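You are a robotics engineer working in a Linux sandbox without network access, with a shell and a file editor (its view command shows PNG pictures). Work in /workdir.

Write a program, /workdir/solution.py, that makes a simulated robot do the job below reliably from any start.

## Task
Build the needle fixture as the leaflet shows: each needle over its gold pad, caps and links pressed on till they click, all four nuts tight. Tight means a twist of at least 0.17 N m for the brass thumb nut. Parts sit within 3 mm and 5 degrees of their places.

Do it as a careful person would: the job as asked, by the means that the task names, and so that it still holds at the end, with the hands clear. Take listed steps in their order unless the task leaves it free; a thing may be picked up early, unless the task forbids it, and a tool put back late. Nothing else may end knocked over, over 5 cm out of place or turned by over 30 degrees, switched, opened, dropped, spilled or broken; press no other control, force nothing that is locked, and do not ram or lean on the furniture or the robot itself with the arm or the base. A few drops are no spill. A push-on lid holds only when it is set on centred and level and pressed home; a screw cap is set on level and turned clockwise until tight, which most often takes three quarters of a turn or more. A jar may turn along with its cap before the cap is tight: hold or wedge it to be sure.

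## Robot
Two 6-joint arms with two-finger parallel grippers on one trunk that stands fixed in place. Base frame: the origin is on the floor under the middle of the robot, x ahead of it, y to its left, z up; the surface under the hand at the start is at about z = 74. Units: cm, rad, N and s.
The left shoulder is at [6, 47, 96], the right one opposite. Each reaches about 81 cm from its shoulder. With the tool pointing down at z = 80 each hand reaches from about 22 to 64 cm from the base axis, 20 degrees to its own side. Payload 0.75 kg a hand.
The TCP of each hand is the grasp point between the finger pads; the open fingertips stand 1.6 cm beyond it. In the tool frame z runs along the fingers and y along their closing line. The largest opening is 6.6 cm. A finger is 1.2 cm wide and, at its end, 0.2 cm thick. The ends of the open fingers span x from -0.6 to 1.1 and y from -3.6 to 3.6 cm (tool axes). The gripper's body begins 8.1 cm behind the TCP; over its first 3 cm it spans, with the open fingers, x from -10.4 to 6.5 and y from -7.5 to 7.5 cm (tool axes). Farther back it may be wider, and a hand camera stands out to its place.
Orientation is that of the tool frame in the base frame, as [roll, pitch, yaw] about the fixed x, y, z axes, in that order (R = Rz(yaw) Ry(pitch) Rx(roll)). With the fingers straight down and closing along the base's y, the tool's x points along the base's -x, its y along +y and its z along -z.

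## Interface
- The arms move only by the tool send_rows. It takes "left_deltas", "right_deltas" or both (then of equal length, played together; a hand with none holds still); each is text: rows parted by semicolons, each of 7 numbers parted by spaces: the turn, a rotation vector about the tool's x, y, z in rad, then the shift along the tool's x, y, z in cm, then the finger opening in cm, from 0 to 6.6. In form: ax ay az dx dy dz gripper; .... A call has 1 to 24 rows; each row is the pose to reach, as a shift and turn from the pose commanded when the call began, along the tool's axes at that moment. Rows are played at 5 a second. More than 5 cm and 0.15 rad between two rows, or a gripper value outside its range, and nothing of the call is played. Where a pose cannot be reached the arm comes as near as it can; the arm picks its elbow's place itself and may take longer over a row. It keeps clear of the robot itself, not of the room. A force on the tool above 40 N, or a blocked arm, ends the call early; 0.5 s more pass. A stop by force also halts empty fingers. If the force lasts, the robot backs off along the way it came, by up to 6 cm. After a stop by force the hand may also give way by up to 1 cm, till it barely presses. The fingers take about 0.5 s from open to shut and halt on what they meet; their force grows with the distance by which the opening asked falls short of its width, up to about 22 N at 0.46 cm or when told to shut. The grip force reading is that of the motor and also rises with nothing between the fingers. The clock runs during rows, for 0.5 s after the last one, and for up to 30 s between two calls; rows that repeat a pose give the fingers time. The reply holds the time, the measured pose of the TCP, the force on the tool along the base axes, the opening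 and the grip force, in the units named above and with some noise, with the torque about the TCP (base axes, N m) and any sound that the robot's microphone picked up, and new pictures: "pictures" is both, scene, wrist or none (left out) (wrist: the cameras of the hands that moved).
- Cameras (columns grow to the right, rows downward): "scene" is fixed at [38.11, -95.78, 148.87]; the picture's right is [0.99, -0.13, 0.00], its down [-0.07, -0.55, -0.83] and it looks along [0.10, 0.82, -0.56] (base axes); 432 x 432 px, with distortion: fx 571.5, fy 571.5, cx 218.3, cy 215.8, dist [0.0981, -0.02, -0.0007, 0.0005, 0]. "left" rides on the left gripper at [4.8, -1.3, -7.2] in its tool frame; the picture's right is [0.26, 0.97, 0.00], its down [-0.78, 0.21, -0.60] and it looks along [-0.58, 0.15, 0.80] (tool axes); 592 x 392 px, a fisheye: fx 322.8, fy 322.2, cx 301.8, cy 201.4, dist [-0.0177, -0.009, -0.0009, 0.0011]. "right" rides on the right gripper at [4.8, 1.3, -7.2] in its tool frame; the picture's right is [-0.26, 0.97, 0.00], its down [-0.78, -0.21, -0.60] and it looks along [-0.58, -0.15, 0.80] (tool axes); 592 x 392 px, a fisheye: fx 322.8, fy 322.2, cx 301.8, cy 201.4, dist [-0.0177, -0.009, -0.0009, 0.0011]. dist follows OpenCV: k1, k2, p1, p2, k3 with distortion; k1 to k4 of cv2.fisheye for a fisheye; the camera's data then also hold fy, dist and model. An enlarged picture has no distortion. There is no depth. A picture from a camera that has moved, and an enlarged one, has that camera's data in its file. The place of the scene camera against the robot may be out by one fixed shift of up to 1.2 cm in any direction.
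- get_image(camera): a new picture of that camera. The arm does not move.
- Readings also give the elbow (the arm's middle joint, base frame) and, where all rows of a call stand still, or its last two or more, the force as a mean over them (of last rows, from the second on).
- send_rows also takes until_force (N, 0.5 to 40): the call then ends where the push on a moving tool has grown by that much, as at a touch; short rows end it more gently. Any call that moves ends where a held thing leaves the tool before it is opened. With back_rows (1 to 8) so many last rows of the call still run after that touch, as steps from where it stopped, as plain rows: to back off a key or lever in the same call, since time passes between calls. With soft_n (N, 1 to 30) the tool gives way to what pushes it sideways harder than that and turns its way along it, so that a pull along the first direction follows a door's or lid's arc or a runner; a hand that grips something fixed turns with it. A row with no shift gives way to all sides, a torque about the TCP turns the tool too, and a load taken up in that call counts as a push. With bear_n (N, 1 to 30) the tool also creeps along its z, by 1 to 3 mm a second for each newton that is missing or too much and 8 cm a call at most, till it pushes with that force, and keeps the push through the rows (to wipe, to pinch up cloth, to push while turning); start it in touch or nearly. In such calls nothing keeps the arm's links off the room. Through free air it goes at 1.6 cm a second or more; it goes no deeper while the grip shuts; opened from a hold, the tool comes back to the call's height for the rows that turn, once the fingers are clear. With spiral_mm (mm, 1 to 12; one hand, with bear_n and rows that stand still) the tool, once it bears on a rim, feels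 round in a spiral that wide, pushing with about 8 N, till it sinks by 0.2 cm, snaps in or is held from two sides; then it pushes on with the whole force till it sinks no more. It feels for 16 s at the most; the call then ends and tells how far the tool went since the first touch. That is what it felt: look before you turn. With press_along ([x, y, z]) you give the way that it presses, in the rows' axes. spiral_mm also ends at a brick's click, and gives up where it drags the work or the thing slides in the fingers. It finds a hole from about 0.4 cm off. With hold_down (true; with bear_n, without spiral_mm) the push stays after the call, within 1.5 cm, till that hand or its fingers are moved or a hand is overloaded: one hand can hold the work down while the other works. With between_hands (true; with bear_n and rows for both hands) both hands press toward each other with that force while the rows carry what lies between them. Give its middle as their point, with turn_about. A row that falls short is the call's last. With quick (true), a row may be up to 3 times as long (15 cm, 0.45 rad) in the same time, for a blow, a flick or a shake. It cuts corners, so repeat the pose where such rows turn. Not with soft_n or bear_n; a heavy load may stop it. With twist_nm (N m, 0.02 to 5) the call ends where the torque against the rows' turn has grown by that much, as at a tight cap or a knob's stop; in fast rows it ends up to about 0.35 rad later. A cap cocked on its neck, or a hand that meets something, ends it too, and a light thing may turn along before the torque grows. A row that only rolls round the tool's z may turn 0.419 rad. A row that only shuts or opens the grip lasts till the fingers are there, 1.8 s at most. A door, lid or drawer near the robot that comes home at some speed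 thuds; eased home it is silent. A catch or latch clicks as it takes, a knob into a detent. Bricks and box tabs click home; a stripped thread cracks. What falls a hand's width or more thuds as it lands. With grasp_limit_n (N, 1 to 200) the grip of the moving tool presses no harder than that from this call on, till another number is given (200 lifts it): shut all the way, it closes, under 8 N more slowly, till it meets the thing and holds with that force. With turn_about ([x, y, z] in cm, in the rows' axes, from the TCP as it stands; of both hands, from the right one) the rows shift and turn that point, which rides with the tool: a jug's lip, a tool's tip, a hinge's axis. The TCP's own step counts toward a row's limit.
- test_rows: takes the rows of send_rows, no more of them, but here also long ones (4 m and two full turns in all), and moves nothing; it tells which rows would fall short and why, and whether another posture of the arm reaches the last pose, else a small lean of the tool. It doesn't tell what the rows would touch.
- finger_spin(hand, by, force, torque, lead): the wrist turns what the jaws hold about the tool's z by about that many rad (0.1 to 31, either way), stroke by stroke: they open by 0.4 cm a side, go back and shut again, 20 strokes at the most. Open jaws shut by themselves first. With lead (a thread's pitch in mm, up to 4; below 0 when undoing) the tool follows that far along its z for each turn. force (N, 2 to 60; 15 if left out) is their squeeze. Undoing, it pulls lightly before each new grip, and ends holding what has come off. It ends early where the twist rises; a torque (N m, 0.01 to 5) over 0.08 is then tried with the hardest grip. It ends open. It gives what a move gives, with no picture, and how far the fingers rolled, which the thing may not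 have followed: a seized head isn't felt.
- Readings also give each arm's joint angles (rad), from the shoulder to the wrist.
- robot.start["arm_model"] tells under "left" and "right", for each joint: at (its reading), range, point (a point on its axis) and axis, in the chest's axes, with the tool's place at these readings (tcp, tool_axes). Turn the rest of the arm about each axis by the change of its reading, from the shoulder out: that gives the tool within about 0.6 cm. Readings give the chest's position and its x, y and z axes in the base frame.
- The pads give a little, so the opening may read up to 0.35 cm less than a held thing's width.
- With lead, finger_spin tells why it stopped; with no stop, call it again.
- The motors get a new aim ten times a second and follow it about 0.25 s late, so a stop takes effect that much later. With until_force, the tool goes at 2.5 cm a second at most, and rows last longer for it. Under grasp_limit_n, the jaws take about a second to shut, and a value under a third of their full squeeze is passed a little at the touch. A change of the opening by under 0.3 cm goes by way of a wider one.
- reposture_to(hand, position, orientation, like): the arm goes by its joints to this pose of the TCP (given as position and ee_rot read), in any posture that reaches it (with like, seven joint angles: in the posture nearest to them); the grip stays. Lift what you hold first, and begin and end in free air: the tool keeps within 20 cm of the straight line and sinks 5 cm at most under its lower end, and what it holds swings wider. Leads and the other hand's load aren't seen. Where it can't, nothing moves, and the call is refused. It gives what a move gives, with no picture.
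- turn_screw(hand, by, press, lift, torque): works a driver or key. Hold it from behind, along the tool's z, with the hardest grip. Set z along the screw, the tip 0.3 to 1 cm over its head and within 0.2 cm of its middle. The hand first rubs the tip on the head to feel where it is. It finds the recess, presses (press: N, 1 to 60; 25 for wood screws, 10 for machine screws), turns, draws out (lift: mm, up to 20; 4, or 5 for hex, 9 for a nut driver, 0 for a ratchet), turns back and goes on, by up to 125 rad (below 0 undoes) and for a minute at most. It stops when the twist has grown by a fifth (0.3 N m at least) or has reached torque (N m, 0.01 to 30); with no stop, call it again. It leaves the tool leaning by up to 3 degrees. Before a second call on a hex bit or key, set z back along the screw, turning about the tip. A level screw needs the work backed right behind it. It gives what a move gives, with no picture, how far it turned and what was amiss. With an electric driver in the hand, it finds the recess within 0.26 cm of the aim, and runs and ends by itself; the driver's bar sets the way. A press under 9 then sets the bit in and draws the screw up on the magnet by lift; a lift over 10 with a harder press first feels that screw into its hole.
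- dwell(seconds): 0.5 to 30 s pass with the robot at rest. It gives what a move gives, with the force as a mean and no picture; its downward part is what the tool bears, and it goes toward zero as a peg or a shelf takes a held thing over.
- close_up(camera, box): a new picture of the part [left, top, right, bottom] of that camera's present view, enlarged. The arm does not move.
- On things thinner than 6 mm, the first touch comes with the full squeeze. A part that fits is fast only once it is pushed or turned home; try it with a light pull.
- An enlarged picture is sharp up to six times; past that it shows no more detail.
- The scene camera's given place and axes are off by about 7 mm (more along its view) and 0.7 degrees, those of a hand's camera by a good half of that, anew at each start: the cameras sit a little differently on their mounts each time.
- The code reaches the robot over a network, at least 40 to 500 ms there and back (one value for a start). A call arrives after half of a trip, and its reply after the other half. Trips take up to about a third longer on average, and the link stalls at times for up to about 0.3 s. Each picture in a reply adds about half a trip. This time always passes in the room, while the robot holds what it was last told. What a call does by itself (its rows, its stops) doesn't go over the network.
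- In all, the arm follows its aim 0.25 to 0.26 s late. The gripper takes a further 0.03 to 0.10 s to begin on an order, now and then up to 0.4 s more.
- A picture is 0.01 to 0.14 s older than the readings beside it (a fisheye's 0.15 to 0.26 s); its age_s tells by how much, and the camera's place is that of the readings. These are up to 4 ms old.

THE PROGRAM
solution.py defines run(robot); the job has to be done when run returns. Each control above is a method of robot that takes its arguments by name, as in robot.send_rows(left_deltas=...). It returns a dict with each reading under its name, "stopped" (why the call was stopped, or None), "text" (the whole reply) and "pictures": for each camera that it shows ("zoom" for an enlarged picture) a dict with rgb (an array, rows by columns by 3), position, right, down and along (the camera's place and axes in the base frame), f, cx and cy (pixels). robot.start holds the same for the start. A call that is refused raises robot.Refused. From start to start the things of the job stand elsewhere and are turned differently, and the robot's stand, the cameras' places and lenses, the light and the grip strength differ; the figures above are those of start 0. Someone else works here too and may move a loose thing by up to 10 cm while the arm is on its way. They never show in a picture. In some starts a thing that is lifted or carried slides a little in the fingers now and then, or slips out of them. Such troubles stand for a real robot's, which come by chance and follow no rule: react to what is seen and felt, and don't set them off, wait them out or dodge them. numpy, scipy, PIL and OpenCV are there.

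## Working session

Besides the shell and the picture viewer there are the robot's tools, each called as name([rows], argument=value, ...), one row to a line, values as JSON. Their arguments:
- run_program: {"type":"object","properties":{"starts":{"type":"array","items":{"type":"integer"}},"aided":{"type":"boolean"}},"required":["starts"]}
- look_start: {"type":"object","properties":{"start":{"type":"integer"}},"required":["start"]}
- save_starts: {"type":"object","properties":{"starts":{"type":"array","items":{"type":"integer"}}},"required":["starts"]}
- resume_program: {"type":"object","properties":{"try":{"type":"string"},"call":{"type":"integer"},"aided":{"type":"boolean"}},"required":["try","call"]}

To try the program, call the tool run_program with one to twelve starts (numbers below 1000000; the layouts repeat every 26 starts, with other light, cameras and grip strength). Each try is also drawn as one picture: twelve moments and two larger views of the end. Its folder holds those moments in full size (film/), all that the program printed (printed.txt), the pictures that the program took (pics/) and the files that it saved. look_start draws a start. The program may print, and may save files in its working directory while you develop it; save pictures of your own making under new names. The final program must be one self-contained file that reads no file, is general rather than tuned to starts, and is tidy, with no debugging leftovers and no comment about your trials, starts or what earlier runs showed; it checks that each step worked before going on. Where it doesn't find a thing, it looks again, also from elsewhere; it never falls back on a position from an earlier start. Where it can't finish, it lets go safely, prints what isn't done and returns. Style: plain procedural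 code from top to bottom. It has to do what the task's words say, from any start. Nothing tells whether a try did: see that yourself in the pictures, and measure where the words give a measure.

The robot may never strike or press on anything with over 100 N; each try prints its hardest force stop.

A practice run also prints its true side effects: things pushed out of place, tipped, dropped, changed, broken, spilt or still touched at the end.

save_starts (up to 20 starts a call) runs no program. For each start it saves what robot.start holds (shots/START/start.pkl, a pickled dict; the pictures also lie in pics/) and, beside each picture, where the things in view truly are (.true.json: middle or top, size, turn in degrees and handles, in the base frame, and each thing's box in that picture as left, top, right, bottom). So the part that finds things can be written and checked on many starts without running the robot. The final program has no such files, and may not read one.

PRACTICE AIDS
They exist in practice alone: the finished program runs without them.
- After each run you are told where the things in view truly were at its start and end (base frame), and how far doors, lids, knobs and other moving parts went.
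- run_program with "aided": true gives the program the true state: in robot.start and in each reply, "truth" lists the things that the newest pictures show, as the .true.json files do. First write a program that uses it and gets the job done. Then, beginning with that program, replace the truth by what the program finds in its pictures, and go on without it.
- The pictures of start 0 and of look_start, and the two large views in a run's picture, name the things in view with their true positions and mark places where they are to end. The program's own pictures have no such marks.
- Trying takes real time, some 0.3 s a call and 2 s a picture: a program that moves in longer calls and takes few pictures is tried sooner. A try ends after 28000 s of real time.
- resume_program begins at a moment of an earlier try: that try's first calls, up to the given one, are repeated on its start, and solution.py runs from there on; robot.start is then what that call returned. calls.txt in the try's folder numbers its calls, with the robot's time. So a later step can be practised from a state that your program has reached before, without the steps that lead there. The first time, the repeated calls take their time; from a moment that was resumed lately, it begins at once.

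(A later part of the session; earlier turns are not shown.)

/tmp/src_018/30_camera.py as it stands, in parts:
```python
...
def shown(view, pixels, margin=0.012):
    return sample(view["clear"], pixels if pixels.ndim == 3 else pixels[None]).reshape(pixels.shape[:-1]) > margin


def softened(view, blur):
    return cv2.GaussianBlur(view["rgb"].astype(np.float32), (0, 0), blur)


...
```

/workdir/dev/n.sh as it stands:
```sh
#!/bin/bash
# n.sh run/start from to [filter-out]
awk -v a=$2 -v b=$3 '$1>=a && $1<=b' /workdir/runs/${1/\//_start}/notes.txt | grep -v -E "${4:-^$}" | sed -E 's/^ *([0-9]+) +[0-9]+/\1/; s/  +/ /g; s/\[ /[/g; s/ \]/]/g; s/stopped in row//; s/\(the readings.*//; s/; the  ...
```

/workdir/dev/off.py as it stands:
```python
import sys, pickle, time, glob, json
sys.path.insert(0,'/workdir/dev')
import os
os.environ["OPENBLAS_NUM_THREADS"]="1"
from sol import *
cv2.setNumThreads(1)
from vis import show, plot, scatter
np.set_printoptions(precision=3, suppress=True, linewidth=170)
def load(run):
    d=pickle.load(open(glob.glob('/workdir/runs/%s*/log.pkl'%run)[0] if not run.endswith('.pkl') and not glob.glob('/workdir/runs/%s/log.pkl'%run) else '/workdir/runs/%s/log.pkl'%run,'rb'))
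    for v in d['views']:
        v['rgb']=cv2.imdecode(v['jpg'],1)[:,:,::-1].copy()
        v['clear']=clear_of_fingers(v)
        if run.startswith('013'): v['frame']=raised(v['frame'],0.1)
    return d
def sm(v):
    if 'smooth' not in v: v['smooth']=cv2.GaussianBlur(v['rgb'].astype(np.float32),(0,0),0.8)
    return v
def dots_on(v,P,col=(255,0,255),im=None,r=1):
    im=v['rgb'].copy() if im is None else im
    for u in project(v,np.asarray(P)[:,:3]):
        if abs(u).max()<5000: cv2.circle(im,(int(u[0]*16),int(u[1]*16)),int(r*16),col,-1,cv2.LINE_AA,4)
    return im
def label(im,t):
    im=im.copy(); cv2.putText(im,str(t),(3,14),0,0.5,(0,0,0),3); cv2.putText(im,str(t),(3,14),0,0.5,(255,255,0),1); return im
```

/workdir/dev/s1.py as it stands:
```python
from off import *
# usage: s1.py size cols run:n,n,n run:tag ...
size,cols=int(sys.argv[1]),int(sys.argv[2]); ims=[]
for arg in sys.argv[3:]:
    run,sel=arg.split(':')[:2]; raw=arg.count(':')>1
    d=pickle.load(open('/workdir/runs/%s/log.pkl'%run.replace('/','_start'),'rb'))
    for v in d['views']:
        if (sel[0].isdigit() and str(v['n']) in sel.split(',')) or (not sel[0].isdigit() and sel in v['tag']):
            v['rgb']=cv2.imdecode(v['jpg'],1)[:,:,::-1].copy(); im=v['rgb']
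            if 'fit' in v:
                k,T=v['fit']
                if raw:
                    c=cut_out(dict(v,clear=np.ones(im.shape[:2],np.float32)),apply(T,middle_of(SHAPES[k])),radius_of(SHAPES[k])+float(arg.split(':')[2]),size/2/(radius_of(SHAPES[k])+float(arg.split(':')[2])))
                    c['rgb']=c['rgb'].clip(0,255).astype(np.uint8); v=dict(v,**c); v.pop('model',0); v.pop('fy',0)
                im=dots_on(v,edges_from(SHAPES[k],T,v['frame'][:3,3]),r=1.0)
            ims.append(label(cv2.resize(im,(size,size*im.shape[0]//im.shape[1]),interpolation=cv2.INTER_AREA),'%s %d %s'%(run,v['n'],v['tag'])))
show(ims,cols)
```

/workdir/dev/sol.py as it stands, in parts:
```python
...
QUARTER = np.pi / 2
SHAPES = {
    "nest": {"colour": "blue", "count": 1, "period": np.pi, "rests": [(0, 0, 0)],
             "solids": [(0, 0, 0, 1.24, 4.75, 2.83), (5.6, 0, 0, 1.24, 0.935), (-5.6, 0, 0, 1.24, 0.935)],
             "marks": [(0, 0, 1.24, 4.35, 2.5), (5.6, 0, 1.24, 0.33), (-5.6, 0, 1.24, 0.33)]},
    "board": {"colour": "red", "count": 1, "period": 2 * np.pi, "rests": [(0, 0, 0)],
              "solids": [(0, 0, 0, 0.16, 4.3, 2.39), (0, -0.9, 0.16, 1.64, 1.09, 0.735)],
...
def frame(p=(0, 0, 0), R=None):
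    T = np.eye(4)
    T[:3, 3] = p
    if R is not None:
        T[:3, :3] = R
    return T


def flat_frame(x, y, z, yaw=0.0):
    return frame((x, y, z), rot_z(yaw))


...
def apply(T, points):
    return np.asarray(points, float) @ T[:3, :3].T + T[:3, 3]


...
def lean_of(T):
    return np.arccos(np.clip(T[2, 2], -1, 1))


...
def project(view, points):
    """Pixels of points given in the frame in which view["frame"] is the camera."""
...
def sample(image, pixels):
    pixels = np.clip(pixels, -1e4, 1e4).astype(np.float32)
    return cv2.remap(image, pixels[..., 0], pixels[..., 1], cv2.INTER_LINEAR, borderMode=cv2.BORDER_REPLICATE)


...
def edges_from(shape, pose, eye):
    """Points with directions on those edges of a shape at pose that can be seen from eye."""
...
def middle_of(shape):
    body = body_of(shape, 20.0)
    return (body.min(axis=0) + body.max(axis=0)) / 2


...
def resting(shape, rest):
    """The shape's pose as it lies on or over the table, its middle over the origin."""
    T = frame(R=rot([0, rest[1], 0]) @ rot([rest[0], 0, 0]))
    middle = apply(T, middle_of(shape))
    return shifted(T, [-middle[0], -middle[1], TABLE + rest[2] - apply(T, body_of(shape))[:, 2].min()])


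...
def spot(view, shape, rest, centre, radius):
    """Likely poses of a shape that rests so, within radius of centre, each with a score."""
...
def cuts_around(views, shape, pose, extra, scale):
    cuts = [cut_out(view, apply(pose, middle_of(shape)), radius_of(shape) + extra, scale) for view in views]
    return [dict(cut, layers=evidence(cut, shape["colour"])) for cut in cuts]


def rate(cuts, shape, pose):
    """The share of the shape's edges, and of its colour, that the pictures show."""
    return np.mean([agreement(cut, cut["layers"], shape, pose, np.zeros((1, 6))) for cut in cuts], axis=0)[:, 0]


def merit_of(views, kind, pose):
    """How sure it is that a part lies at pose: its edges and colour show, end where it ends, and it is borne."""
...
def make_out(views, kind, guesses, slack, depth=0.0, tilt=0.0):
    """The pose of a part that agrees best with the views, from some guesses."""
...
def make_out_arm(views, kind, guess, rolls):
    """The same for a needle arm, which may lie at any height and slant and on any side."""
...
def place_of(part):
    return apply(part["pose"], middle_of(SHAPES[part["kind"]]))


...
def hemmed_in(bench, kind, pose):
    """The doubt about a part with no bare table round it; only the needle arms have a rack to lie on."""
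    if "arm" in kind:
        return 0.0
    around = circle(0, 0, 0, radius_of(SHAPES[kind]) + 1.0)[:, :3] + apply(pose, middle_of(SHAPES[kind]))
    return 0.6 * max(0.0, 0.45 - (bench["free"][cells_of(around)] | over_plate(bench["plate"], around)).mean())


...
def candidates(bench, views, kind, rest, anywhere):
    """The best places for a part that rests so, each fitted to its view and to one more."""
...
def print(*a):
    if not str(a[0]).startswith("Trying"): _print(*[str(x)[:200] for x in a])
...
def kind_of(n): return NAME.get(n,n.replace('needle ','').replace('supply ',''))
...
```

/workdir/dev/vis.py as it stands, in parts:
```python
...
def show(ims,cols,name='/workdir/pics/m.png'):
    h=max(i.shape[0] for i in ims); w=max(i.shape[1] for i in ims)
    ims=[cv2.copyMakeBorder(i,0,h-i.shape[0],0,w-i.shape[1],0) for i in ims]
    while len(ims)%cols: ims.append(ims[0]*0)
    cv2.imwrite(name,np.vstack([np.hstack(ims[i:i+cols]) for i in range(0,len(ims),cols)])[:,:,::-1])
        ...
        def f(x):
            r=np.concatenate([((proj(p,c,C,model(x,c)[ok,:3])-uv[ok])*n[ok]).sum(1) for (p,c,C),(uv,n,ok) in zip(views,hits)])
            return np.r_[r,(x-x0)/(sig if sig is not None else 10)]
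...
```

View /workdir/pics/m.png

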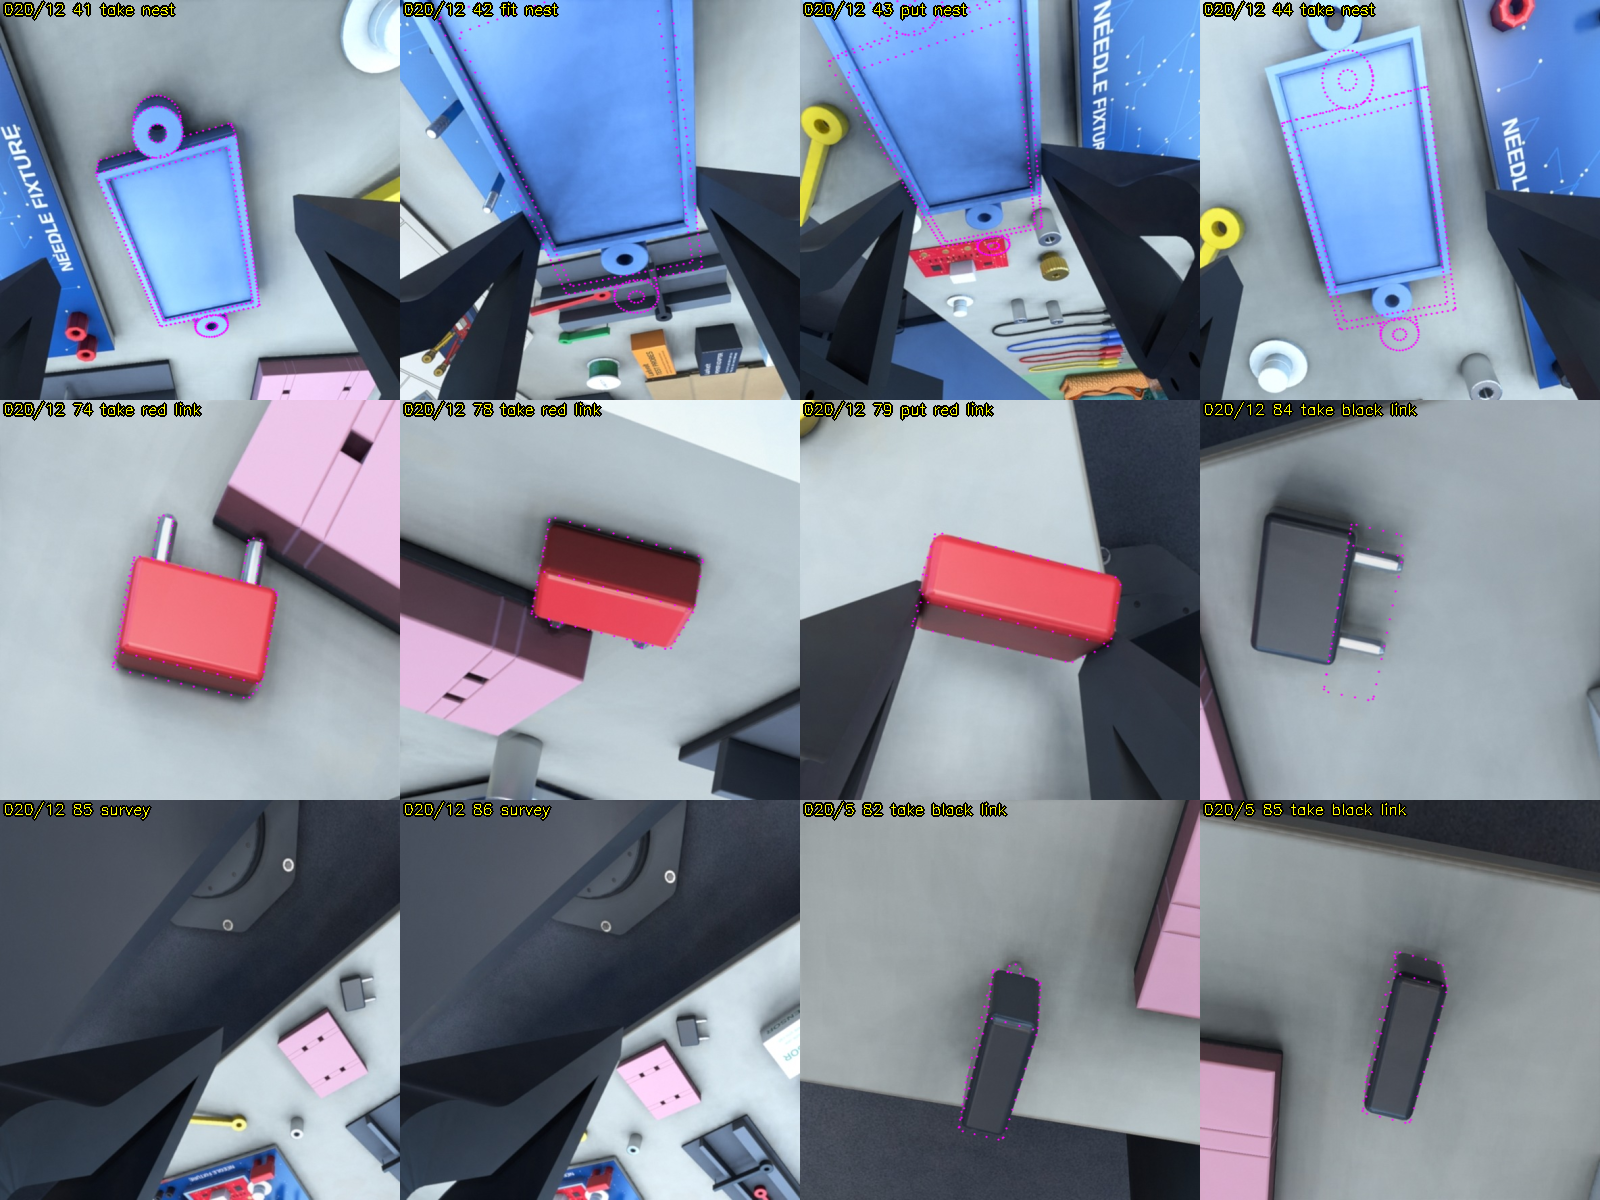

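```bash
cd /workdir/dev; cat > u1.py <<'EOF'
from off import *
import zlib
d=load('020_start12'); V=d['views']
bench=pickle.loads(zlib.decompress(d['snap'][331]))
print([(p['kind'],place_of(p).round(1)) for p in bench['parts']])
for grp in ([85,86],[87,88,89,90]):
  views=[V[i] for i in grp]
  for rest in SHAPES['black link']['rests']:
    for v in views:
        sp=sorted(spot(v,SHAPES['black link'],rest,v['target'],11),key=lambda s:-s[0])
        print(v['n'],rest,[(round(float(s),2),apply(T,middle_of(SHAPES['black link'])).round(1).tolist(),round(hemmed_in(bench,'black link',T),2)) for s,T in sp[:3]])
    print('   ->',[(round(f['merit'],2),place_of(f).round(1)) for f in candidates(bench,views,'black link',rest,True)])
EOF
python3 u1.py; python3 s1.py 400 4 020/12:29,30,87,88,89,90 020/0:18,19,20,24,25,26
```

```text
[('pillar', array([ 40.3, -34.6,  75.2])), ('pillar', array([ 64.8, -30.2,  75.2])), ('pillar', array([ 44.3, -37. ,  75.2])), ('nut', array([ 60.1, -32.7,  74.9])), ('nut', array([ 54.3, -32.7,  74.9
85 (0, 0, 0) [(0.45, [30.4, 13.1, 75.5], 0.0), (0.3, [22.6, 12.1, 75.5], np.float64(0.27)), (0.17, [27.6, 10.9, 75.5], np.float64(0.08))]
86 (0, 0, 0) [(0.46, [30.4, 13.5, 75.5], 0.0), (0.42, [44.1, 10.8, 75.5], 0.0), (0.27, [27.6, 8.8, 75.5], np.float64(0.08))]
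   -> [(np.float64(0.34), array([31. , 12.8, 75.5])), (np.float64(0.22), array([44.9, 10.3, 75.5]))]
85 (1.5707963267948966, 0, 0) []
86 (1.5707963267948966, 0, 0) []
   -> []
85 (3.141592653589793, 0, 0) []
86 (3.141592653589793, 0, 0) []
   -> []
87 (0, 0, 0) [(0.55, [44.1, 20.6, 75.5], np.float64(0.02)), (0.53, [43.8, 25.1, 75.5], np.float64(0.24)), (0.5, [44.3, 25.1, 75.5], np.float64(0.26))]
88 (0, 0, 0) [(0.44, [51.8, 3.0, 75.5], 0.0), (0.41, [44.6, 10.3, 75.5], 0.0), (0.27, [30.7, 4.6, 75.5], np.float64(0.09))]
89 (0, 0, 0) [(0.31, [27.4, 8.6, 75.5], np.float64(0.08)), (0.26, [30.4, 4.6, 75.5], np.float64(0.12)), (0.21, [30.7, 7.4, 75.5], np.float64(0.09))]
90 (0, 0, 0) [(0.57, [30.1, 13.3, 75.5], 0.0), (0.31, [27.4, 24.8, 75.5], np.float64(0.22)), (0.1, [27.4, 10.8, 75.5], np.float64(0.08))]
   -> [(np.float64(0.27), array([31.4, 13. , 75.5])), (np.float64(0.12), array([43.7, 20.5, 75.5])), (np.float64(0.17), array([45.1, 10.5, 75.5]))]
87 (1.5707963267948966, 0, 0) [(0.37, [43.9, 20.6, 74.5], np.float64(0.05)), (0.31, [45.1, 20.6, 74.5], 0.0)]
88 (1.5707963267948966, 0, 0) []
89 (1.5707963267948966, 0, 0) []
90 (1.5707963267948966, 0, 0) []
   -> []
87 (3.141592653589793, 0, 0) [(0.41, [44.4, 25.4, 75.5], np.float64(0.26)), (0.39, [43.8, 25.3, 75.5], np.float64(0.24)), (0.37, [44.2, 20.6, 75.5], np.float64(0.03))]
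88 (3.141592653589793, 0, 0) []
89 (3.141592653589793, 0, 0) [(0.2, [27.4, 8.6, 75.5], np.float64(0.08)), (0.06, [27.4, 7.8, 75.5], np.float64(0.08)), (-0.03, [27.4, 0.3, 75.5], np.float64(0.08))]
90 (3.141592653589793, 0, 0) [(0.21, [27.4, 24.8, 75.5], np.float64(0.22)), (0.01, [27.6, 10.8, 75.5], np.float64(0.08)), (-0.03, [27.4, 14.0, 75.5], np.float64(0.08))]
   -> []
```

```bash
cd /workdir/dev; cat > u2.py <<'EOF'
from off import *
d=load('020_start12'); V=d['views']
k='black link'; sh=SHAPES[k]
ims=[]
for n in (86,90,84):
    v=V[n]
    gs=[flat_frame(32.0,13.5,0,y)@resting(sh,(QUARTER,0,0)) for y in np.arange(8)*np.pi/4]
    T=make_out([v],k,gs,0.6)
    cuts=cuts_around([v],sh,T,1.5,50)
    print(n,merit_of([v],k,T),rate(cuts_around([v],sh,T,1.5,30),sh,T),apply(T,middle_of(sh)))
    c=cuts[0]; c['rgb']=c['rgb'].clip(0,255).astype(np.uint8)
    ims+= [cv2.resize(dots_on(c,edges_from(sh,T,c['frame'][:3,3])),(400,400)), cv2.resize(np.dstack([(c['layers'][...,2]+.5)*255]*3).astype(np.uint8),(400,400))]
    print(sample(v['rgb'],project(v,apply(T,[[0,0.5,2.0]]))[None]))
show(ims,6)
EOF
python3 u2.py
```

```text
86 0.19871123236827737 [0.596 0.002] [32.381 12.224 74.529]
[[[110 122 138]]]
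90 0.11862683290039622 [0.407 0.137] [31.753 11.16  74.529]
[[[100 121 146]]]
84 0.7359395278868777 [0.736 0.533] [32.36  12.248 74.531]
[[[ 92  99 109]]]
```

View /workdir/pics/m.png

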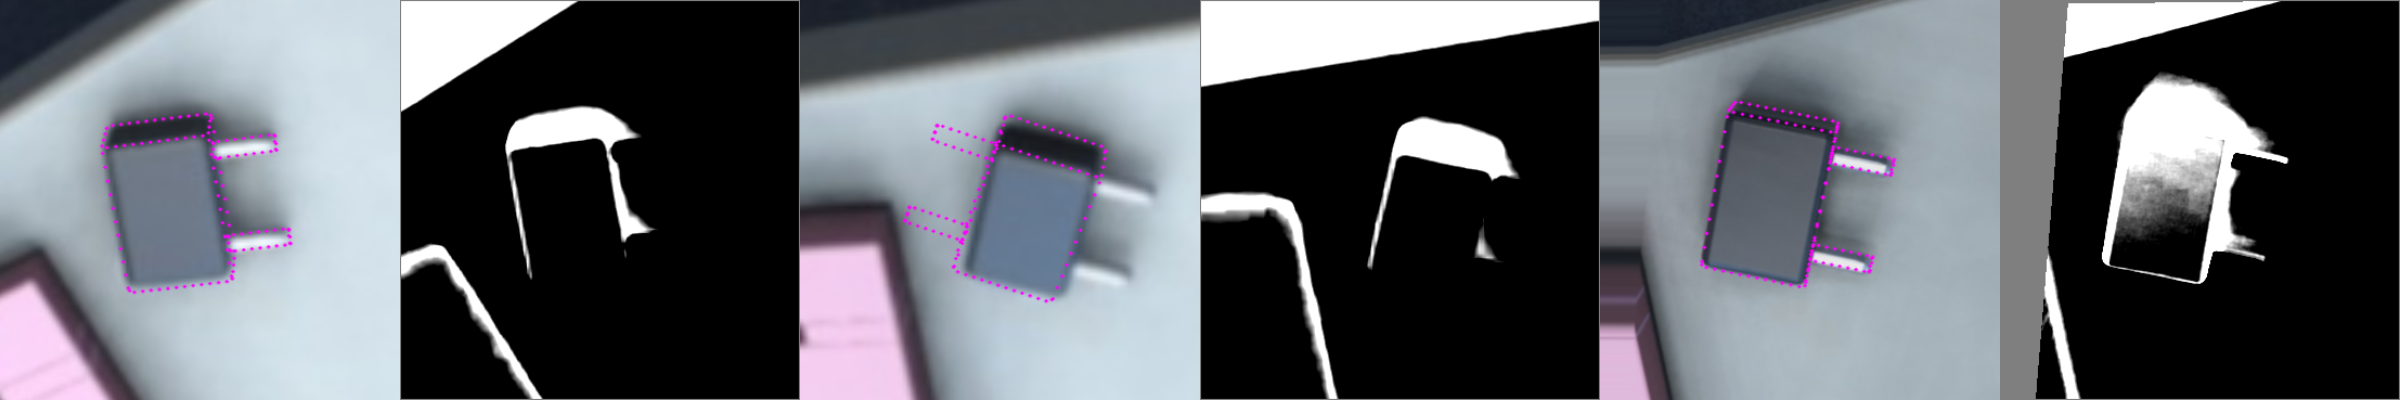

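```bash
cd /workdir/dev; python3 - <<'EOF'
from off import *
d=pickle.load(open('/workdir/runs/020_start12/log.pkl','rb'))
print([(v['n'],v['call'],v['tag']) for v in d['views'] if 66<v['call']<76])
EOF
python3 s1.py 400 4 020/12:31,32,75,76,77,78,84,85; cd ..; for s in 5 4 0 3 9 13 12; do grep -E "drag plan.*\[\]|dragged|base at|left the tool|hold of the base" runs/020_start$s/notes.txt | head -12| cut -c1-120 | sed "s/^/$s /"; done
```

```text
[(30, 67, 'inspect'), (31, 72, 'inspect'), (32, 74, 'inspect')]
5  217  735 drag plan 5.5 right 19 [ 42.  -13.8] -14 []
5  226  762 TROUBLE stopped in row 24 (right hand): the held thing left the tool; the commanded pose is now the measured o
5  231  775 drag plan 4.1 right 10 [ 40.9 -13. ] -21 []
5  237  797   dragged [-1.26 -0.27 -0.43] w 1.04 F [10.  6. -5.] Mz 0.06 
5  240  803 TROUBLE stopped in row 6 (right hand): the held thing left the tool; the commanded pose is now the measured on
5  245  815 drag plan 3.0 right 2 [ 41.4 -12.7] -23 []
5  251  830   dragged [-0.81 -0.35 -0.  ] w 1.12 F [13. 10. -5.] Mz 0.05 
5  252  834   dragged [-0.04  0.09 -0.04] w 1.12 F [ 6.  6. -6.] Mz -0.03 
5  264  871 base at [ 41.5 -12.8] -23 out -0.7
5  718 2231     stroke slow 1 q5 2.57 z 1.17 w 0.00 F [6. 5. 0.] Mz 0.00 stopped in row 22 (right hand): the held thing le
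5  738 2342     stroke slow 1 q5 2.72 z 1.11 w 0.00 F [-3. -3. -1.] Mz 0.01 stopped in row 24 (right hand): the held thing
5  814 2737     stroke slow 1 q5 2.32 z 0.48 w 0.00 F [2. 2. 0.] Mz -0.03 stopped in row 20 (right hand): the held thing l
4  218  743 drag plan 5.5 right 19 [ 41.7 -13.5] -8 []
4  226  768 TROUBLE stopped in row 17 (right hand): the held thing left the tool; the commanded pose is now the measured o
4  244  820 drag plan 4.7 right 14 [ 40.1 -12.3] -15 []
4  252  838 TROUBLE the fingers didn't get hold of the base
4  252  840 drag plan 4.7 right 14 [ 40.3 -12.7] -12 []
4  259  871   dragged [-0.8  -0.61 -0.27] w 1.11 F [10.  9. -6.] Mz -0.05 
4  260  875   dragged [ 0.11  0.09 -0.29] w 1.11 F [ 6.  6. -7.] Mz -0.15 
4  272  908 base at [ 40.4 -12.7] -14 out -1.2
0  205  715 drag plan 5.6 right 20 [ 42.1 -13.9] -16 []
0  212  746   dragged [-1.11 -0.39 -0.18] w 1.06 F [13. 10. -1.] Mz -0.02 
0  213  750   dragged [-0.02  0.07 -0.19] w 1.06 F [12. 10. -3.] Mz -0.12 
0  225  781 base at [ 42.1 -14. ] -17 out -0.9
0  807 2670     stroke slow 1 q5 1.61 z 0.39 w 0.00 F [ 2.  0. -1.] Mz 0.02 stopped in row 13 (right hand): the held thing
0  873 3006     stroke slow 1 q5 2.58 z 0.13 w 0.00 F [-1. -1.  0.] Mz -0.05 stopped in row 23 (right hand): the held thin
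3  216  862 drag plan 5.0 right 16 [ 43.9 -15.8] -19 []
3  224  902   dragged [-0.76 -0.34 -0.21] w 1.08 F [ 6.  4. -2.] Mz -0.10 
3  225  906   dragged [-0.2  -0.11 -0.22] w 1.08 F [12.  8. -2.] Mz -0.03 
3  237  943 base at [ 44.  -15.2] -17 out -0.2
3  546 1891 TROUBLE stopped in row 16 (left hand): the held thing left the tool; the commanded pose is now the measured on
3  690 2332 TROUBLE stopped in row 7 (left hand): the held thing left the tool; the commanded pose is now the measured one
9  227  766 TROUBLE stopped in row 8 (right hand): the held thing left the tool; the commanded pose is now the measured on
9  228  768 drag plan 12.3 right 26 [37.9 -9.9] -7 []
9  238  815   dragged [-0.64 -1.   -0.25] w 1.05 F [10. 13. -4.] Mz -0.11 
9  239  819   dragged [ 0.24  0.12 -0.25] w 1.04 F [ 8. 12. -3.] Mz -0.14 
9  252  855 base at [37.1 -9.2] 1 out -0.9
9  671 1963 TROUBLE stopped in row 20 (right hand): the held thing left the tool; the commanded pose is now the measured o
9  879 2807     stroke slow 1 q5 1.81 z 0.56 w 0.01 F [-3. -2.  0.] Mz 0.00 stopped in row 15 (right hand): the held thing
13   95  395 TROUBLE stopped in row 9 (left hand): the held thing left the tool; the commanded pose is now the measured one
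13  249  821 drag plan 13.2 right 26 [ 38.2 -10.3] -10 []
13  257  863   dragged [-0.54 -0.59 -0.25] w 1.04 F [ 8.  6. -2.] Mz 0.13 
13  258  866   dragged [-0.05 -0.13 -0.25] w 1.04 F [ 9. 10. -3.] Mz 0.03 
13  271  905 base at [37.6 -9.2] -2 out -0.7
13  519 1558 TROUBLE stopped in row 5 (left hand): the held thing left the tool; the commanded pose is now the measured one
12  205  703 drag plan 4.7 right 14 [ 46.1 -19. ] -15 []
12  212  731   dragged [-0.43 -0.54 -0.1 ] w 1.11 F [10.  6. -1.] Mz -0.02 
12  213  733   dragged [ 0.06 -0.1  -0.11] w 1.11 F [ 7.  7. -6.] Mz -0.01 
12  225  764 base at [ 46.2 -19. ] -17 out -0.8
```

View /workdir/pics/m.png

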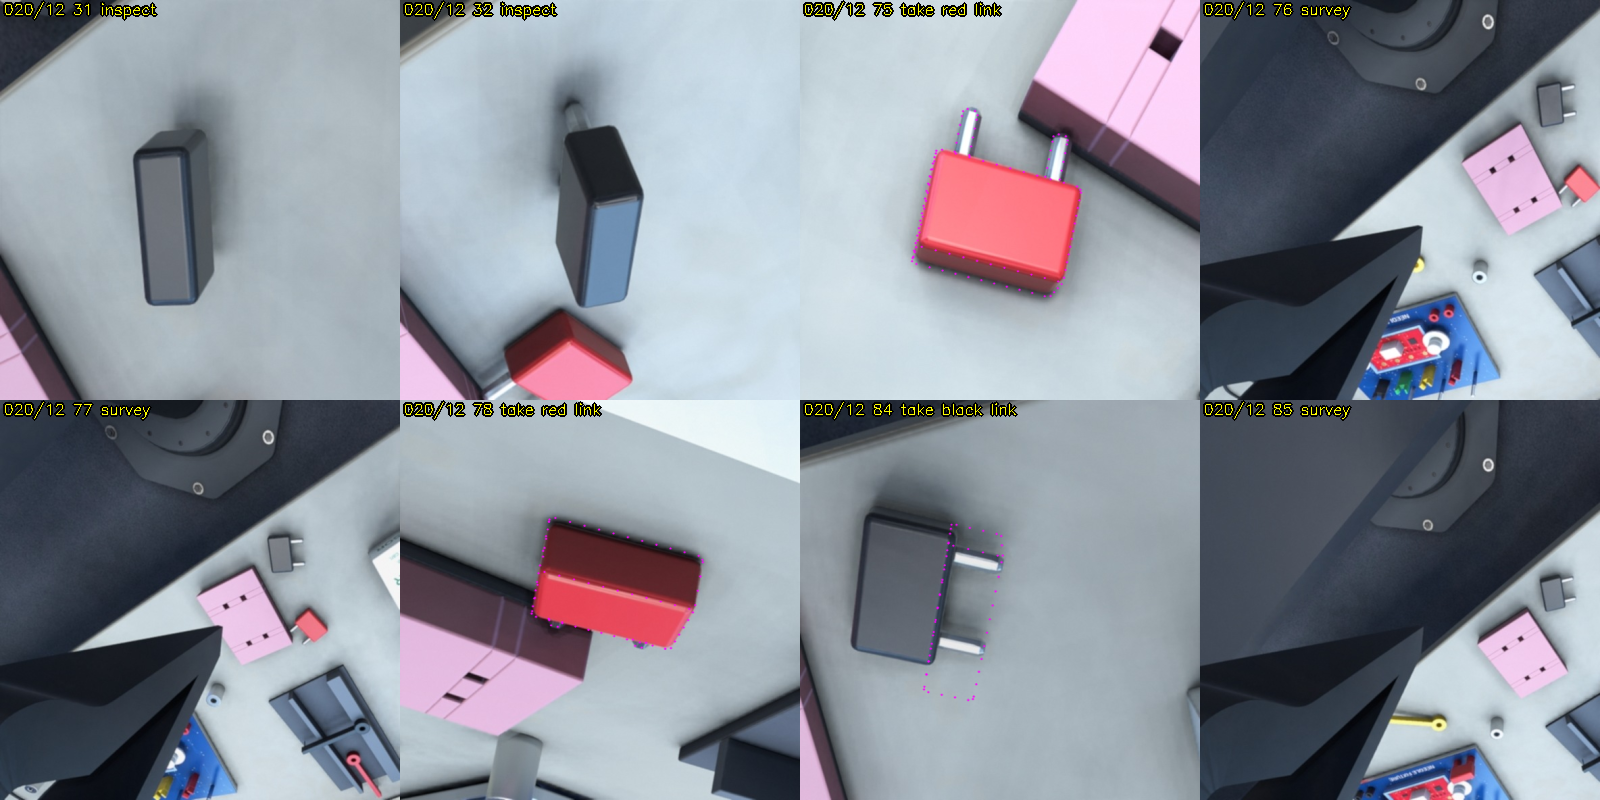

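```bash
cd /workdir; W=150 dev/n.sh 020/9 372 470 "settle|dots" | head -60; W=150 dev/n.sh 020/5 205 217;  W=150 dev/n.sh 020/4 183 200; W=150 dev/n.sh 020/1 100 120 
```

```text
372 sink to 0.55 [-0.01 0.15 0.71] w 0.99 F [-3. -3. 1.] Mz -0.02 
373 press 8 [0.01 0.09 0.55] w 0.99 F [1. 2. 8.] Mz 0.06 
374 press 14 [0.01 0.1 0.3] w 0.99 F [5. 5. 12.] Mz 0.08 
375 heard: snap
375 press 19 [0. 0.07 -0.13] w 0.99 F [4. 5. 13.] Mz 0.05 
378 FITTED black link
378 direct pillar 3.4
378 take pillar left [30.1 13.1 75.2] lean 17 w 1.58 cost 0.0
383 seen #84 0.77 [-0.06 -0.05 -0.] [-0. -0. 0.]
386 at grip [0.03 0.09 -0.09]
387 shut 1.48 of 1.58
390 in hand #85 [0.71 0.72 0.71 0.75] w 1.48 [-0.01 0.02 -0.12 -0. 2.8 0.]
394 in hand #86 [0.78 0.72 0.71 0.68] w 1.47 [-0.01 -0.01 -0.12 -0. 2.8 0.]
394 off [0.02 0.07 4.45]
395 sink to 3.40 [0.3 -0.33 3.94] w 1.44 F [3. -4. 7.] Mz 0.02 
400 in hand #87 [0.53 0.58 0.56 0.71] w 1.44 [0.09 -0.01 -0.41 -0. 7.4 -0.]
400 off [-0.2 0.34 4.54]
407 in hand #88 [0.82 0.76 0.75 0.73] w 1.44 [0.09 -0.02 -0.41 -0. 7.4 -0.]
407 off [0.04 -0.03 4.44]
408 sink to 3.40 [0.11 -0.13 4.17] w 1.44 F [-1. 1. 6.] Mz 0.01 
409 wiggled [0.26 -0.15 4.17] w 1.43 F [-7. 8. 3.] Mz 0.02 
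417 in hand #89 [0.78 0.74 0.73 0.71] w 1.43 [0.09 -0.03 -0.41 -0. 7.4 -0.]
417 off [-0.03 0.03 4.19]
418 sink to 3.40 [0.17 -0.28 4.1] w 1.43 F [4. -6. 8.] Mz -0.01 
419 wiggled [0.1 -0.09 4.11] w 1.43 F [2. -1. 5.] Mz -0.02 
427 in hand #90 [0.74 0.72 0.72 0.73] w 1.43 [0.1 -0.04 -0.41 -0. 7.4 -0.]
427 off [0.01 0.08 4.53]
428 sink to 3.40 [0.32 -0.23 4.16] w 1.43 F [-7. 9. 4.] Mz 0.00 
429 wiggled [0.34 -0.25 4.16] w 1.43 F [-1. 2. 4.] Mz 0.01 
434 in hand #91 [0.71 0.69 0.68 0.71] w 1.43 [0.09 -0.03 -0.41 -0. 7.4 -0.]
434 off [0.07 -0.03 4.53]
435 sink to 3.40 [0.13 -0.19 4.18] w 1.43 F [1. -1. 7.] Mz -0.04 
436 wiggled [0.31 -0.3 4.17] w 1.43 F [4. -4. 8.] Mz -0.01 
437 TROUBLE the pillar won't go in
437 put pillar [36.5 4. 74.] lean 0 cost 3.2
439 in hand #92 [0.52 0.48 0.47 0.46] w 1.43 [0.08 -0.02 -0.41 -0. 7.4 -0.]
440 down [-0.21 0.17 -0.22]
442 direct pillar 2.8
442 take pillar right [36.7 3.8 75.2] lean 9 w 1.58 cost 0.0
447 seen #93 0.78 [0.01 -0.13 -0.] [-0. -0. 0.]
450 at grip [-0.2 0.02 0.02]
451 shut 1.49 of 1.58
454 in hand #94 [0.81 0.73 0.72 0.77] w 1.49 [-0.24 -0.01 0.01 0. -0.2 -0.]
458 in hand #95 [0.79 0.75 0.74 0.75] w 1.49 [-0.23 -0. 0.01 0. -0.2 -0.]
458 off [-0. -0.03 4.41]
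459 sink to 3.40 [-0.06 -0.02 3.42] w 1.49 F [-1. -2. 1.] Mz -0.01 
460 sink to -0.05 [0.01 -0. -0.01] w 1.48 F [3. 3. 3.] Mz -0.04 
464 check #96 0.81 [0.03 0.03 -0.] [0. 0. -0.] truth [5.2 7.2 1.2] [4.4 -10.7 0.1]
464 FITTED pillar
464 direct pillar 4.0
464 take pillar right [58.6 -10.3 75.2] lean 17 w 1.58 cost 0.0
466 seen #97 0.80 [-0.02 0. -0.] [0. -0. 0.]
469 at grip [0.15 -0.09 0.23]
470 shut 1.46 of 1.58
206 drag plan 6.5 right 19 [42. -13.8] -14 ['pillar']
206 relay cost 0.9
206 take pillar right [42.7 -24. 75.2] lean 0 w 1.58 cost 0.0
208 seen #57 0.77 [0.03 0.07 0.] [0. 0. 0.]
211 at grip [0.08 -0.02 0.13]
212 shut 0.00 of 1.58
214 TROUBLE the fingers didn't get hold of the pillar
214 drag plan 6.5 right 19 [42. -13.8] -14 ['pillar']
214 relay cost 0.9
214 take pillar right [42.8 -23.9 75.2] lean 0 w 1.58 cost 0.0
217 seen #58 -0.00 [0. 0. 0.] [0. 0. 0.]
217 TROUBLE the pillar isn't where it was
217 drag plan 5.5 right 19 [42. -13.8] -14 []
185 seen #56 0.78 [-0.04 -0.07 -0.] [-0. 0. -0.]
188 at grip [0.01 0.01 0.03]
189 shut 0.00 of 2.38
191 TROUBLE the fingers didn't get hold of the nut
191 drag plan 8.4 right 19 [41.7 -13.5] -8 ['pillar', 'nut', 'nut']
191 relay cost 0.6
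191 take nut right [38.2 -24.6 74.9] lean 0 w 2.38 cost 0.0
194 seen #57 -0.40 [0. 0. 0.] [0. 0. 0.]
194 TROUBLE the nut isn't where it was
194 drag plan 7.4 right 19 [41.7 -13.5] -8 ['pillar', 'nut']
194 relay cost 0.7
194 take nut right [40.5 -18. 74.9] lean 0 w 2.38 cost 0.0
196 seen #58 0.83 [0.08 -0.16 -0.] [-0. -0. -0.]
199 at grip [-0.03 0.15 0.04]
200 shut 2.26 of 2.38
100 shut 1.71 of 1.79
101 put black arm [35.2 12.7 74.1] lean 9 cost 25.2
103 in hand #44 [0.71 0.55 0.54 0.7] w 1.69 [-0.01 0. 0.01 0.6 0.1 3.9]
104 down [-0.04 0.14 -0.07]
106 direct nest 3.4
106 take nest left [41.9 12.8 74.6] lean 9 w 5.66 cost 0.0
108 seen #45 0.84 [0.04 -0.03 -0.01] [-0. 0. -0.1]
111 at grip [-0.35 0.48 0.6]
112 TROUBLE the fingers didn't get hold of the nest
112 direct nest 3.4
112 take nest left [41.9 12.8 74.6] lean 9 w 5.66 cost 0.0
115 seen #46 0.81 [3.13 -1.04 0.01] [-0. -0. 14.2]
118 at grip [0.01 -0.01 0.14]
119 shut 5.64 of 5.66
```

```bash
cd /workdir/dev; cp -r ../src /tmp/src_020; cat ed.py; cat > u3.py <<'EOF'
from off import *
def blotch(view, shape, pose):
    """contrast at the needle's root on whichever face is toward the camera"""
    eye = apply(inv(pose), view["frame"][:3, 3]); root = shape["solids"][2][0]
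    up = eye[2] > 0.44
    way = eye - [root, 0, 0.44]; facing = abs(way[2]) / np.linalg.norm(way)
    x, y = np.mgrid[-1.3:0.11:0.05, -0.12:0.13:0.04]
    pixels = project(view, apply(pose, np.c_[root + x.ravel(), y.ravel(), np.full(x.size, 0.86 if up else 0.02)]))
    level = np.log(sample(softened(view, 0.04 * view["f"] / np.linalg.norm(way)), pixels[None])[0] + 10.0)
    off = np.abs(level - np.median(level, axis=0)).max(axis=1)
    return facing, shown(view, pixels).mean(), np.percentile(off[x.ravel() > -0.15], 70), np.percentile(off[x.ravel() < -0.6], 70)
for run in ['020_start%d'%s for s in (9,3,0,5,1,4,13)]:
    d=load(run); V=d['views']
    for v in V:
        if 'fit' in v and 'arm' in v['fit'][0] and v['tag'].startswith('check'):
            print(run,v['n'],v['tag'],np.round(blotch(v,SHAPES[v['fit'][0]],v['fit'][1]),2))
    for a,b in zip(V,V[1:]):
        if a['tag']==b['tag']=='inspect' and b['call']-a['call']<3 and a.get('truth'):
            for t in a['truth']:
                if 'needle' in t['name']:
                    k=kind_of(t['name']); c=np.array(t['centre'])
                    px=project(a,c)[0]/a['rgb'].shape[0]
                    if np.abs(px-0.5).max()<0.15:
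                        g=flat_frame(*c,np.radians(t['yaw']))@frame(-middle_of(SHAPES[k]))
                        T=max([make_out_arm([a,b],k,gg,4) for gg in (g,)],key=lambda T:merit_of([a,b],k,T))
                        print('   ',run,a['n'],k,'tilt',t['tilt'],'got %.0f %.2f'%(np.degrees(lean_of(T)),merit_of([a,b],k,T)),[np.round(blotch(v,SHAPES[k],T),2) for v in (a,b)])
EOF
sed -n '/^def softened/,/^def find_edges/p' ../src/30_camera.py; time python3 u3.py
```

```text
def sub(f, a, b, n=1):
    p='/workdir/src/'+f; s=open(p).read()
    assert s.count(a)>=1, (f,a)
    assert n!=1 or s.count(a)==1, (f,a,s.count(a))
    open(p,'w').write(s.replace(a,b))
def fn(f, name, text):
    import re
    p='/workdir/src/'+f; s=open(p).read()
    m=re.search(r'^(@cache\n)?def %s\(.*?(?=\n\n\n|\Z)' % name, s, re.S|re.M)
    assert m, name
    new=text.strip('\n')
    end=m.end()
    if not new: s=s[:m.start()].rstrip('\n')+('\n\n\n' if not s[:m.start()].rstrip('\n').split('\n')[-1].startswith('# --') else '\n\n')+s[end:].lstrip('\n')
    else: s=s[:m.start()]+new+s[end:]
    open(p,'w').write(s.rstrip('\n')+'\n')
def softened(view, blur):
    return cv2.GaussianBlur(view["rgb"].astype(np.float32), (0, 0), blur)


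def cut_out(view, centre, radius, scale):
    """The view turned to centre and cut to radius around it, at scale pixels a cm."""
    eye = view["frame"][:3, 3]
    distance = np.linalg.norm(centre - eye)
    along = (centre - eye) / distance
    down = np.cross(along, view["frame"][:3, 0])
    down /= np.linalg.norm(down)
    half = int(radius * scale)
    cut = {"frame": frame(eye, np.c_[np.cross(down, along), down, along]), "f": scale * distance, "cx": half, "cy": half}
    v, u = np.mgrid[-half:half + 1, -half:half + 1] / scale
    pixels = project(view, apply(cut["frame"], np.c_[u.ravel(), v.ravel(), np.full(u.size, distance)]))
    pixels = pixels.reshape(u.shape + (2,))
    shrink = np.linalg.norm(pixels[half, half + 1] - pixels[half, half])
    cut["rgb"] = sample(softened(view, 0.3 + 0.4 * shrink), pixels)
    cut["clear"] = sample(view["clear"], pixels)
    cut["clear"][[0, -1]] = cut["clear"][:, [0, -1]] = 0
    return dict(cut, smooth=softened(cut, 0.7), least=view.get("least", 0.8))


def from_above(view, low, high, z, scale):
    """The picture laid on the level plane at z; rows run along x and columns along y."""
    x, y = np.meshgrid(np.arange(low[0], high[0], 1 / scale), np.arange(low[1], high[1], 1 / scale), indexing="ij")
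    pixels = project(view, np.c_[x.ravel(), y.ravel(), np.full(x.size, z)]).reshape(x.shape + (2,))
    return sample(view["rgb"], pixels), pixels


def line(a, b, spacing=0.15, trim=0.06):
    """Points along an edge, each with its direction."""
    a, b = np.array(a, float), np.array(b, float)
    length = np.linalg.norm(b - a)
    t = np.linspace(trim / length, 1 - trim / length, max(2, int(length / spacing)))[:, None]
    return np.c_[a + (b - a) * t, np.tile((b - a) / length, (len(t), 1))]


def find_edges(view, edges, reach):
020_start9 117 check red arm [0.89 1.   0.02 0.03]
020_start9 123 check yellow arm [0.99 1.   0.03 0.02]
020_start9 141 check green arm [0.97 1.   0.5  0.01]
020_start9 152 check black arm [0.96 1.   0.02 0.01]
    020_start9 36 green arm tilt 29 got 59 0.11 [array([0.28, 1.  , 0.01, 0.01]), array([0.02, 0.  , 0.36, 0.08])]
020_start3 111 check red arm [0.99 1.   0.06 0.03]
020_start3 115 check yellow arm [0.98 1.   0.03 0.02]
020_start3 125 check green arm [0.97 1.   0.51 0.03]
    020_start3 31 red arm tilt 0 got 28 0.19 [array([0.6 , 1.  , 0.01, 0.01]), array([0.2 , 1.  , 0.01, 0.  ])]
    020_start3 32 red arm tilt 0 got 24 0.08 [array([0.23, 1.  , 0.11, 0.26]), array([0.14, 0.  , 0.  , 0.  ])]
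    020_start3 33 yellow arm tilt 10 got 44 -0.35 [array([0.71, 1.  , 0.03, 1.  ]), array([0.02, 1.  , 0.04, 0.02])]
    020_start3 34 yellow arm tilt 10 got 45 -0.30 [array([0.02, 1.  , 0.44, 0.02]), array([0.76, 0.  , 0.  , 0.  ])]
    020_start3 35 green arm tilt 9 got 135 0.05 [array([0.78, 1.  , 0.05, 0.04]), array([0.02, 1.  , 0.01, 0.01])]
    020_start3 36 green arm tilt 9 got 135 0.07 [array([0.02, 1.  , 0.04, 0.05]), array([0.91, 0.  , 0.02, 0.03])]
    020_start3 41 black arm tilt 15 got 73 -0.52 [array([0.19, 1.  , 0.18, 0.04]), array([0.5 , 1.  , 0.23, 0.06])]
    020_start3 119 green arm tilt 180 got 35 -0.36 [array([0.87, 1.  , 0.01, 0.01]), array([0.4 , 1.  , 0.01, 0.  ])]
    020_start3 128 black arm tilt 90 got 93 0.52 [array([0.02, 1.  , 0.16, 0.04]), array([0.62, 1.  , 0.1 , 0.07])]
    020_start3 149 black arm tilt 90 got 92 0.51 [array([0.31, 1.  , 0.34, 0.04]), array([0.13, 1.  , 0.08, 0.05])]
    020_start3 155 black arm tilt 90 got 91 0.53 [array([0.25, 1.  , 0.26, 0.05]), array([0.18, 1.  , 0.08, 0.06])]
    020_start3 161 black arm tilt 90 got 87 0.35 [array([0.34, 1.  , 0.53, 0.56]), array([0.09, 1.  , 0.  , 0.01])]
020_start0 111 check red arm [0.99 1.   0.02 0.03]
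020_start0 117 check yellow arm [0.98 1.   0.01 0.01]
020_start0 123 check green arm [0.97 1.   0.01 0.01]
020_start0 129 check black arm [0.95 1.   0.03 0.02]
    020_start0 29 red arm tilt 0 got 42 0.13 [array([0.61, 1.  , 0.04, 0.02]), array([0.02, 1.  , 0.3 , 0.1 ])]
    020_start0 30 red arm tilt 0 got 32 0.08 [array([0.32, 1.  , 0.02, 0.57]), array([0.58, 1.  , 0.04, 0.04])]
    020_start0 31 yellow arm tilt 0 got 31 0.04 [array([0.73, 1.  , 0.05, 0.17]), array([0.16, 1.  , 0.03, 0.03])]
    020_start0 32 yellow arm tilt 0 got 24 -0.29 [array([0.41, 1.  , 0.02, 0.03]), array([0.86, 0.  , 0.  , 0.  ])]
    020_start0 33 green arm tilt 0 got 34 -0.04 [array([0.82, 1.  , 0.02, 0.54]), array([0.93, 1.  , 0.02, 0.01])]
    020_start0 34 green arm tilt 0 got 36 0.31 [array([0.94, 1.  , 0.01, 0.01]), array([0.87, 0.  , 0.  , 0.  ])]
    020_start0 35 black arm tilt 9 got 20 -0.14 [array([0.99, 1.  , 0.02, 0.01]), array([0.67, 1.  , 0.04, 0.09])]
020_start5 114 check red arm [0.99 1.   0.01 0.02]
020_start5 120 check yellow arm [0.98 1.   0.02 0.02]
020_start5 128 check green arm [0.97 1.   0.01 0.02]
020_start5 134 check black arm [0.95 1.   0.01 0.01]
    020_start5 29 red arm tilt 9 got 25 -0.28 [array([0.8 , 1.  , 0.07, 0.02]), array([0.69, 1.  , 0.06, 0.02])]
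    020_start5 30 red arm tilt 9 got 43 0.09 [array([0.11, 1.  , 0.13, 0.05]), array([0.81, 0.  , 0.02, 0.01])]
    020_start5 31 yellow arm tilt 0 got 81 -0.26 [array([0.07, 1.  , 1.29, 0.04]), array([0.29, 1.  , 0.02, 0.04])]
    020_start5 32 yellow arm tilt 0 got 41 0.09 [array([0.02, 1.  , 0.09, 0.09]), array([0.9, 0. , 0. , 0. ])]
    020_start5 33 green arm tilt 0 got 9 0.52 [array([0.96, 0.6 , 0.01, 0.01]), array([0.69, 0.  , 0.01, 0.01])]
    020_start5 34 green arm tilt 0 got 59 -0.04 [array([0.06, 1.  , 1.85, 0.01]), array([0.02, 0.  , 0.1 , 0.11])]
    020_start5 35 black arm tilt 27 got 18 0.02 [array([0.87, 1.  , 0.46, 0.11]), array([0.94, 1.  , 0.07, 0.04])]
020_start1 132 check red arm [0.89 1.   0.04 0.03]
020_start1 138 check yellow arm [0.99 1.   0.02 0.03]
020_start1 144 check green arm [0.98 1.   0.03 0.01]
020_start1 150 check black arm [0.96 1.   0.04 0.02]
    020_start1 29 red arm tilt 0 got 11 -0.49 [array([0.99, 1.  , 0.16, 0.08]), array([0.86, 1.  , 0.28, 0.14])]
    020_start1 30 red arm tilt 0 got 64 0.15 [array([0.02, 1.  , 0.79, 0.04]), array([0.81, 0.  , 0.  , 0.  ])]
    020_start1 31 yellow arm tilt 10 got 25 -0.25 [array([0.83, 1.  , 0.07, 0.05]), array([0.3 , 1.  , 0.07, 0.08])]
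    020_start1 32 yellow arm tilt 10 got 19 0.08 [array([0.43, 1.  , 0.02, 0.06]), array([0.96, 0.  , 0.  , 0.  ])]
    020_start1 33 green arm tilt 0 got 79 0.03 [array([0.02, 1.  , 0.08, 0.01]), array([0.49, 1.  , 0.11, 0.16])]
    020_start1 34 green arm tilt 0 got 136 0.22 [array([0.01, 1.  , 0.59, 0.92]), array([0.58, 1.  , 0.07, 0.07])]
    020_start1 36 green arm tilt 0 got 3 0.53 [array([0.64, 1.  , 0.39, 0.02]), array([0.84, 0.  , 0.12, 0.51])]
    020_start1 40 green arm tilt 0 got 138 -0.05 [array([0.01, 1.  , 0.29, 0.06]), array([0.02, 0.  , 0.  , 0.  ])]
    020_start1 41 black arm tilt 0 got 131 -0.71 [array([0.66, 1.  , 0.04, 0.04]), array([0.02, 1.  , 0.05, 0.06])]
020_start4 122 check red arm [0.99 1.   0.01 0.03]
020_start4 128 check yellow arm [0.98 1.   0.01 0.01]
020_start4 134 check green arm [0.97 1.   0.01 0.01]
020_start4 142 check black arm [0.96 1.   0.03 0.02]
    020_start4 34 yellow arm tilt 18 got 54 -0.24 [array([0.15, 1.  , 0.01, 0.01]), array([0.05, 0.  , 0.  , 0.  ])]
020_start13 105 check red arm [0.9  1.   0.02 0.01]
    020_start13 31 red arm tilt 0 got 24 -0.01 [array([0.85, 1.  , 0.06, 0.05]), array([0.49, 1.  , 0.05, 0.06])]
    020_start13 32 red arm tilt 0 got 27 0.10 [array([0.85, 1.  , 0.01, 0.72]), array([0.97, 0.  , 0.  , 0.  ])]
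    020_start13 33 yellow arm tilt 0 got 35 -0.26 [array([0.77, 1.  , 0.07, 0.03]), array([0.15, 1.  , 0.03, 0.01])]
    020_start13 34 yellow arm tilt 0 got 59 0.08 [array([0.97, 1.  , 0.19, 0.04]), array([0.06, 0.  , 0.  , 0.  ])]
    020_start13 35 green arm tilt 8 got 52 -0.18 [array([0.6 , 1.  , 0.03, 0.06]), array([0.03, 1.  , 0.03, 0.04])]
    020_start13 36 green arm tilt 8 got 52 0.15 [array([0.02, 1.  , 0.27, 0.2 ]), array([0.94, 0.  , 0.  , 0.  ])]
    020_start13 37 black arm tilt 9 got 58 -0.77 [array([0.02, 1.  , 0.01, 0.02]), array([0.1 , 1.  , 0.04, 0.02])]
    020_start13 108 yellow arm tilt 90 got 25 0.45 [array([1.  , 1.  , 0.04, 0.44]), array([0.79, 1.  , 0.  , 0.01])]
    020_start13 110 yellow arm tilt 90 got 91 0.64 [array([0.28, 1.  , 0.65, 0.06]), array([0.4 , 1.  , 0.29, 0.35])]
    020_start13 118 yellow arm tilt 90 got 88 0.62 [array([0.07, 1.  , 0.1 , 0.06]), array([0.55, 1.  , 1.66, 0.02])]
    020_start13 119 yellow arm tilt 90 got 88 0.62 [array([0.54, 1.  , 1.54, 0.01]), array([0.1 , 1.  , 0.14, 0.08])]
    020_start13 122 yellow arm tilt 90 got 89 0.60 [array([0.12, 1.  , 0.14, 0.1 ]), array([0.54, 1.  , 1.34, 0.16])]
    020_start13 123 yellow arm tilt 90 got 89 0.64 [array([0.55, 1.  , 1.34, 0.16]), array([0.21, 1.  , 0.22, 0.09])]
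    020_start13 126 yellow arm tilt 90 got 88 0.62 [array([0.13, 1.  , 0.14, 0.11]), array([0.56, 1.  , 1.57, 0.04])]
    020_start13 168 yellow arm tilt 90 got 92 0.74 [array([0.47, 1.  , 0.09, 0.08]), array([0.04, 1.  , 0.1 , 0.04])]
real	1m36.613s
user	1m34.922s
sys	0m1.616s
```

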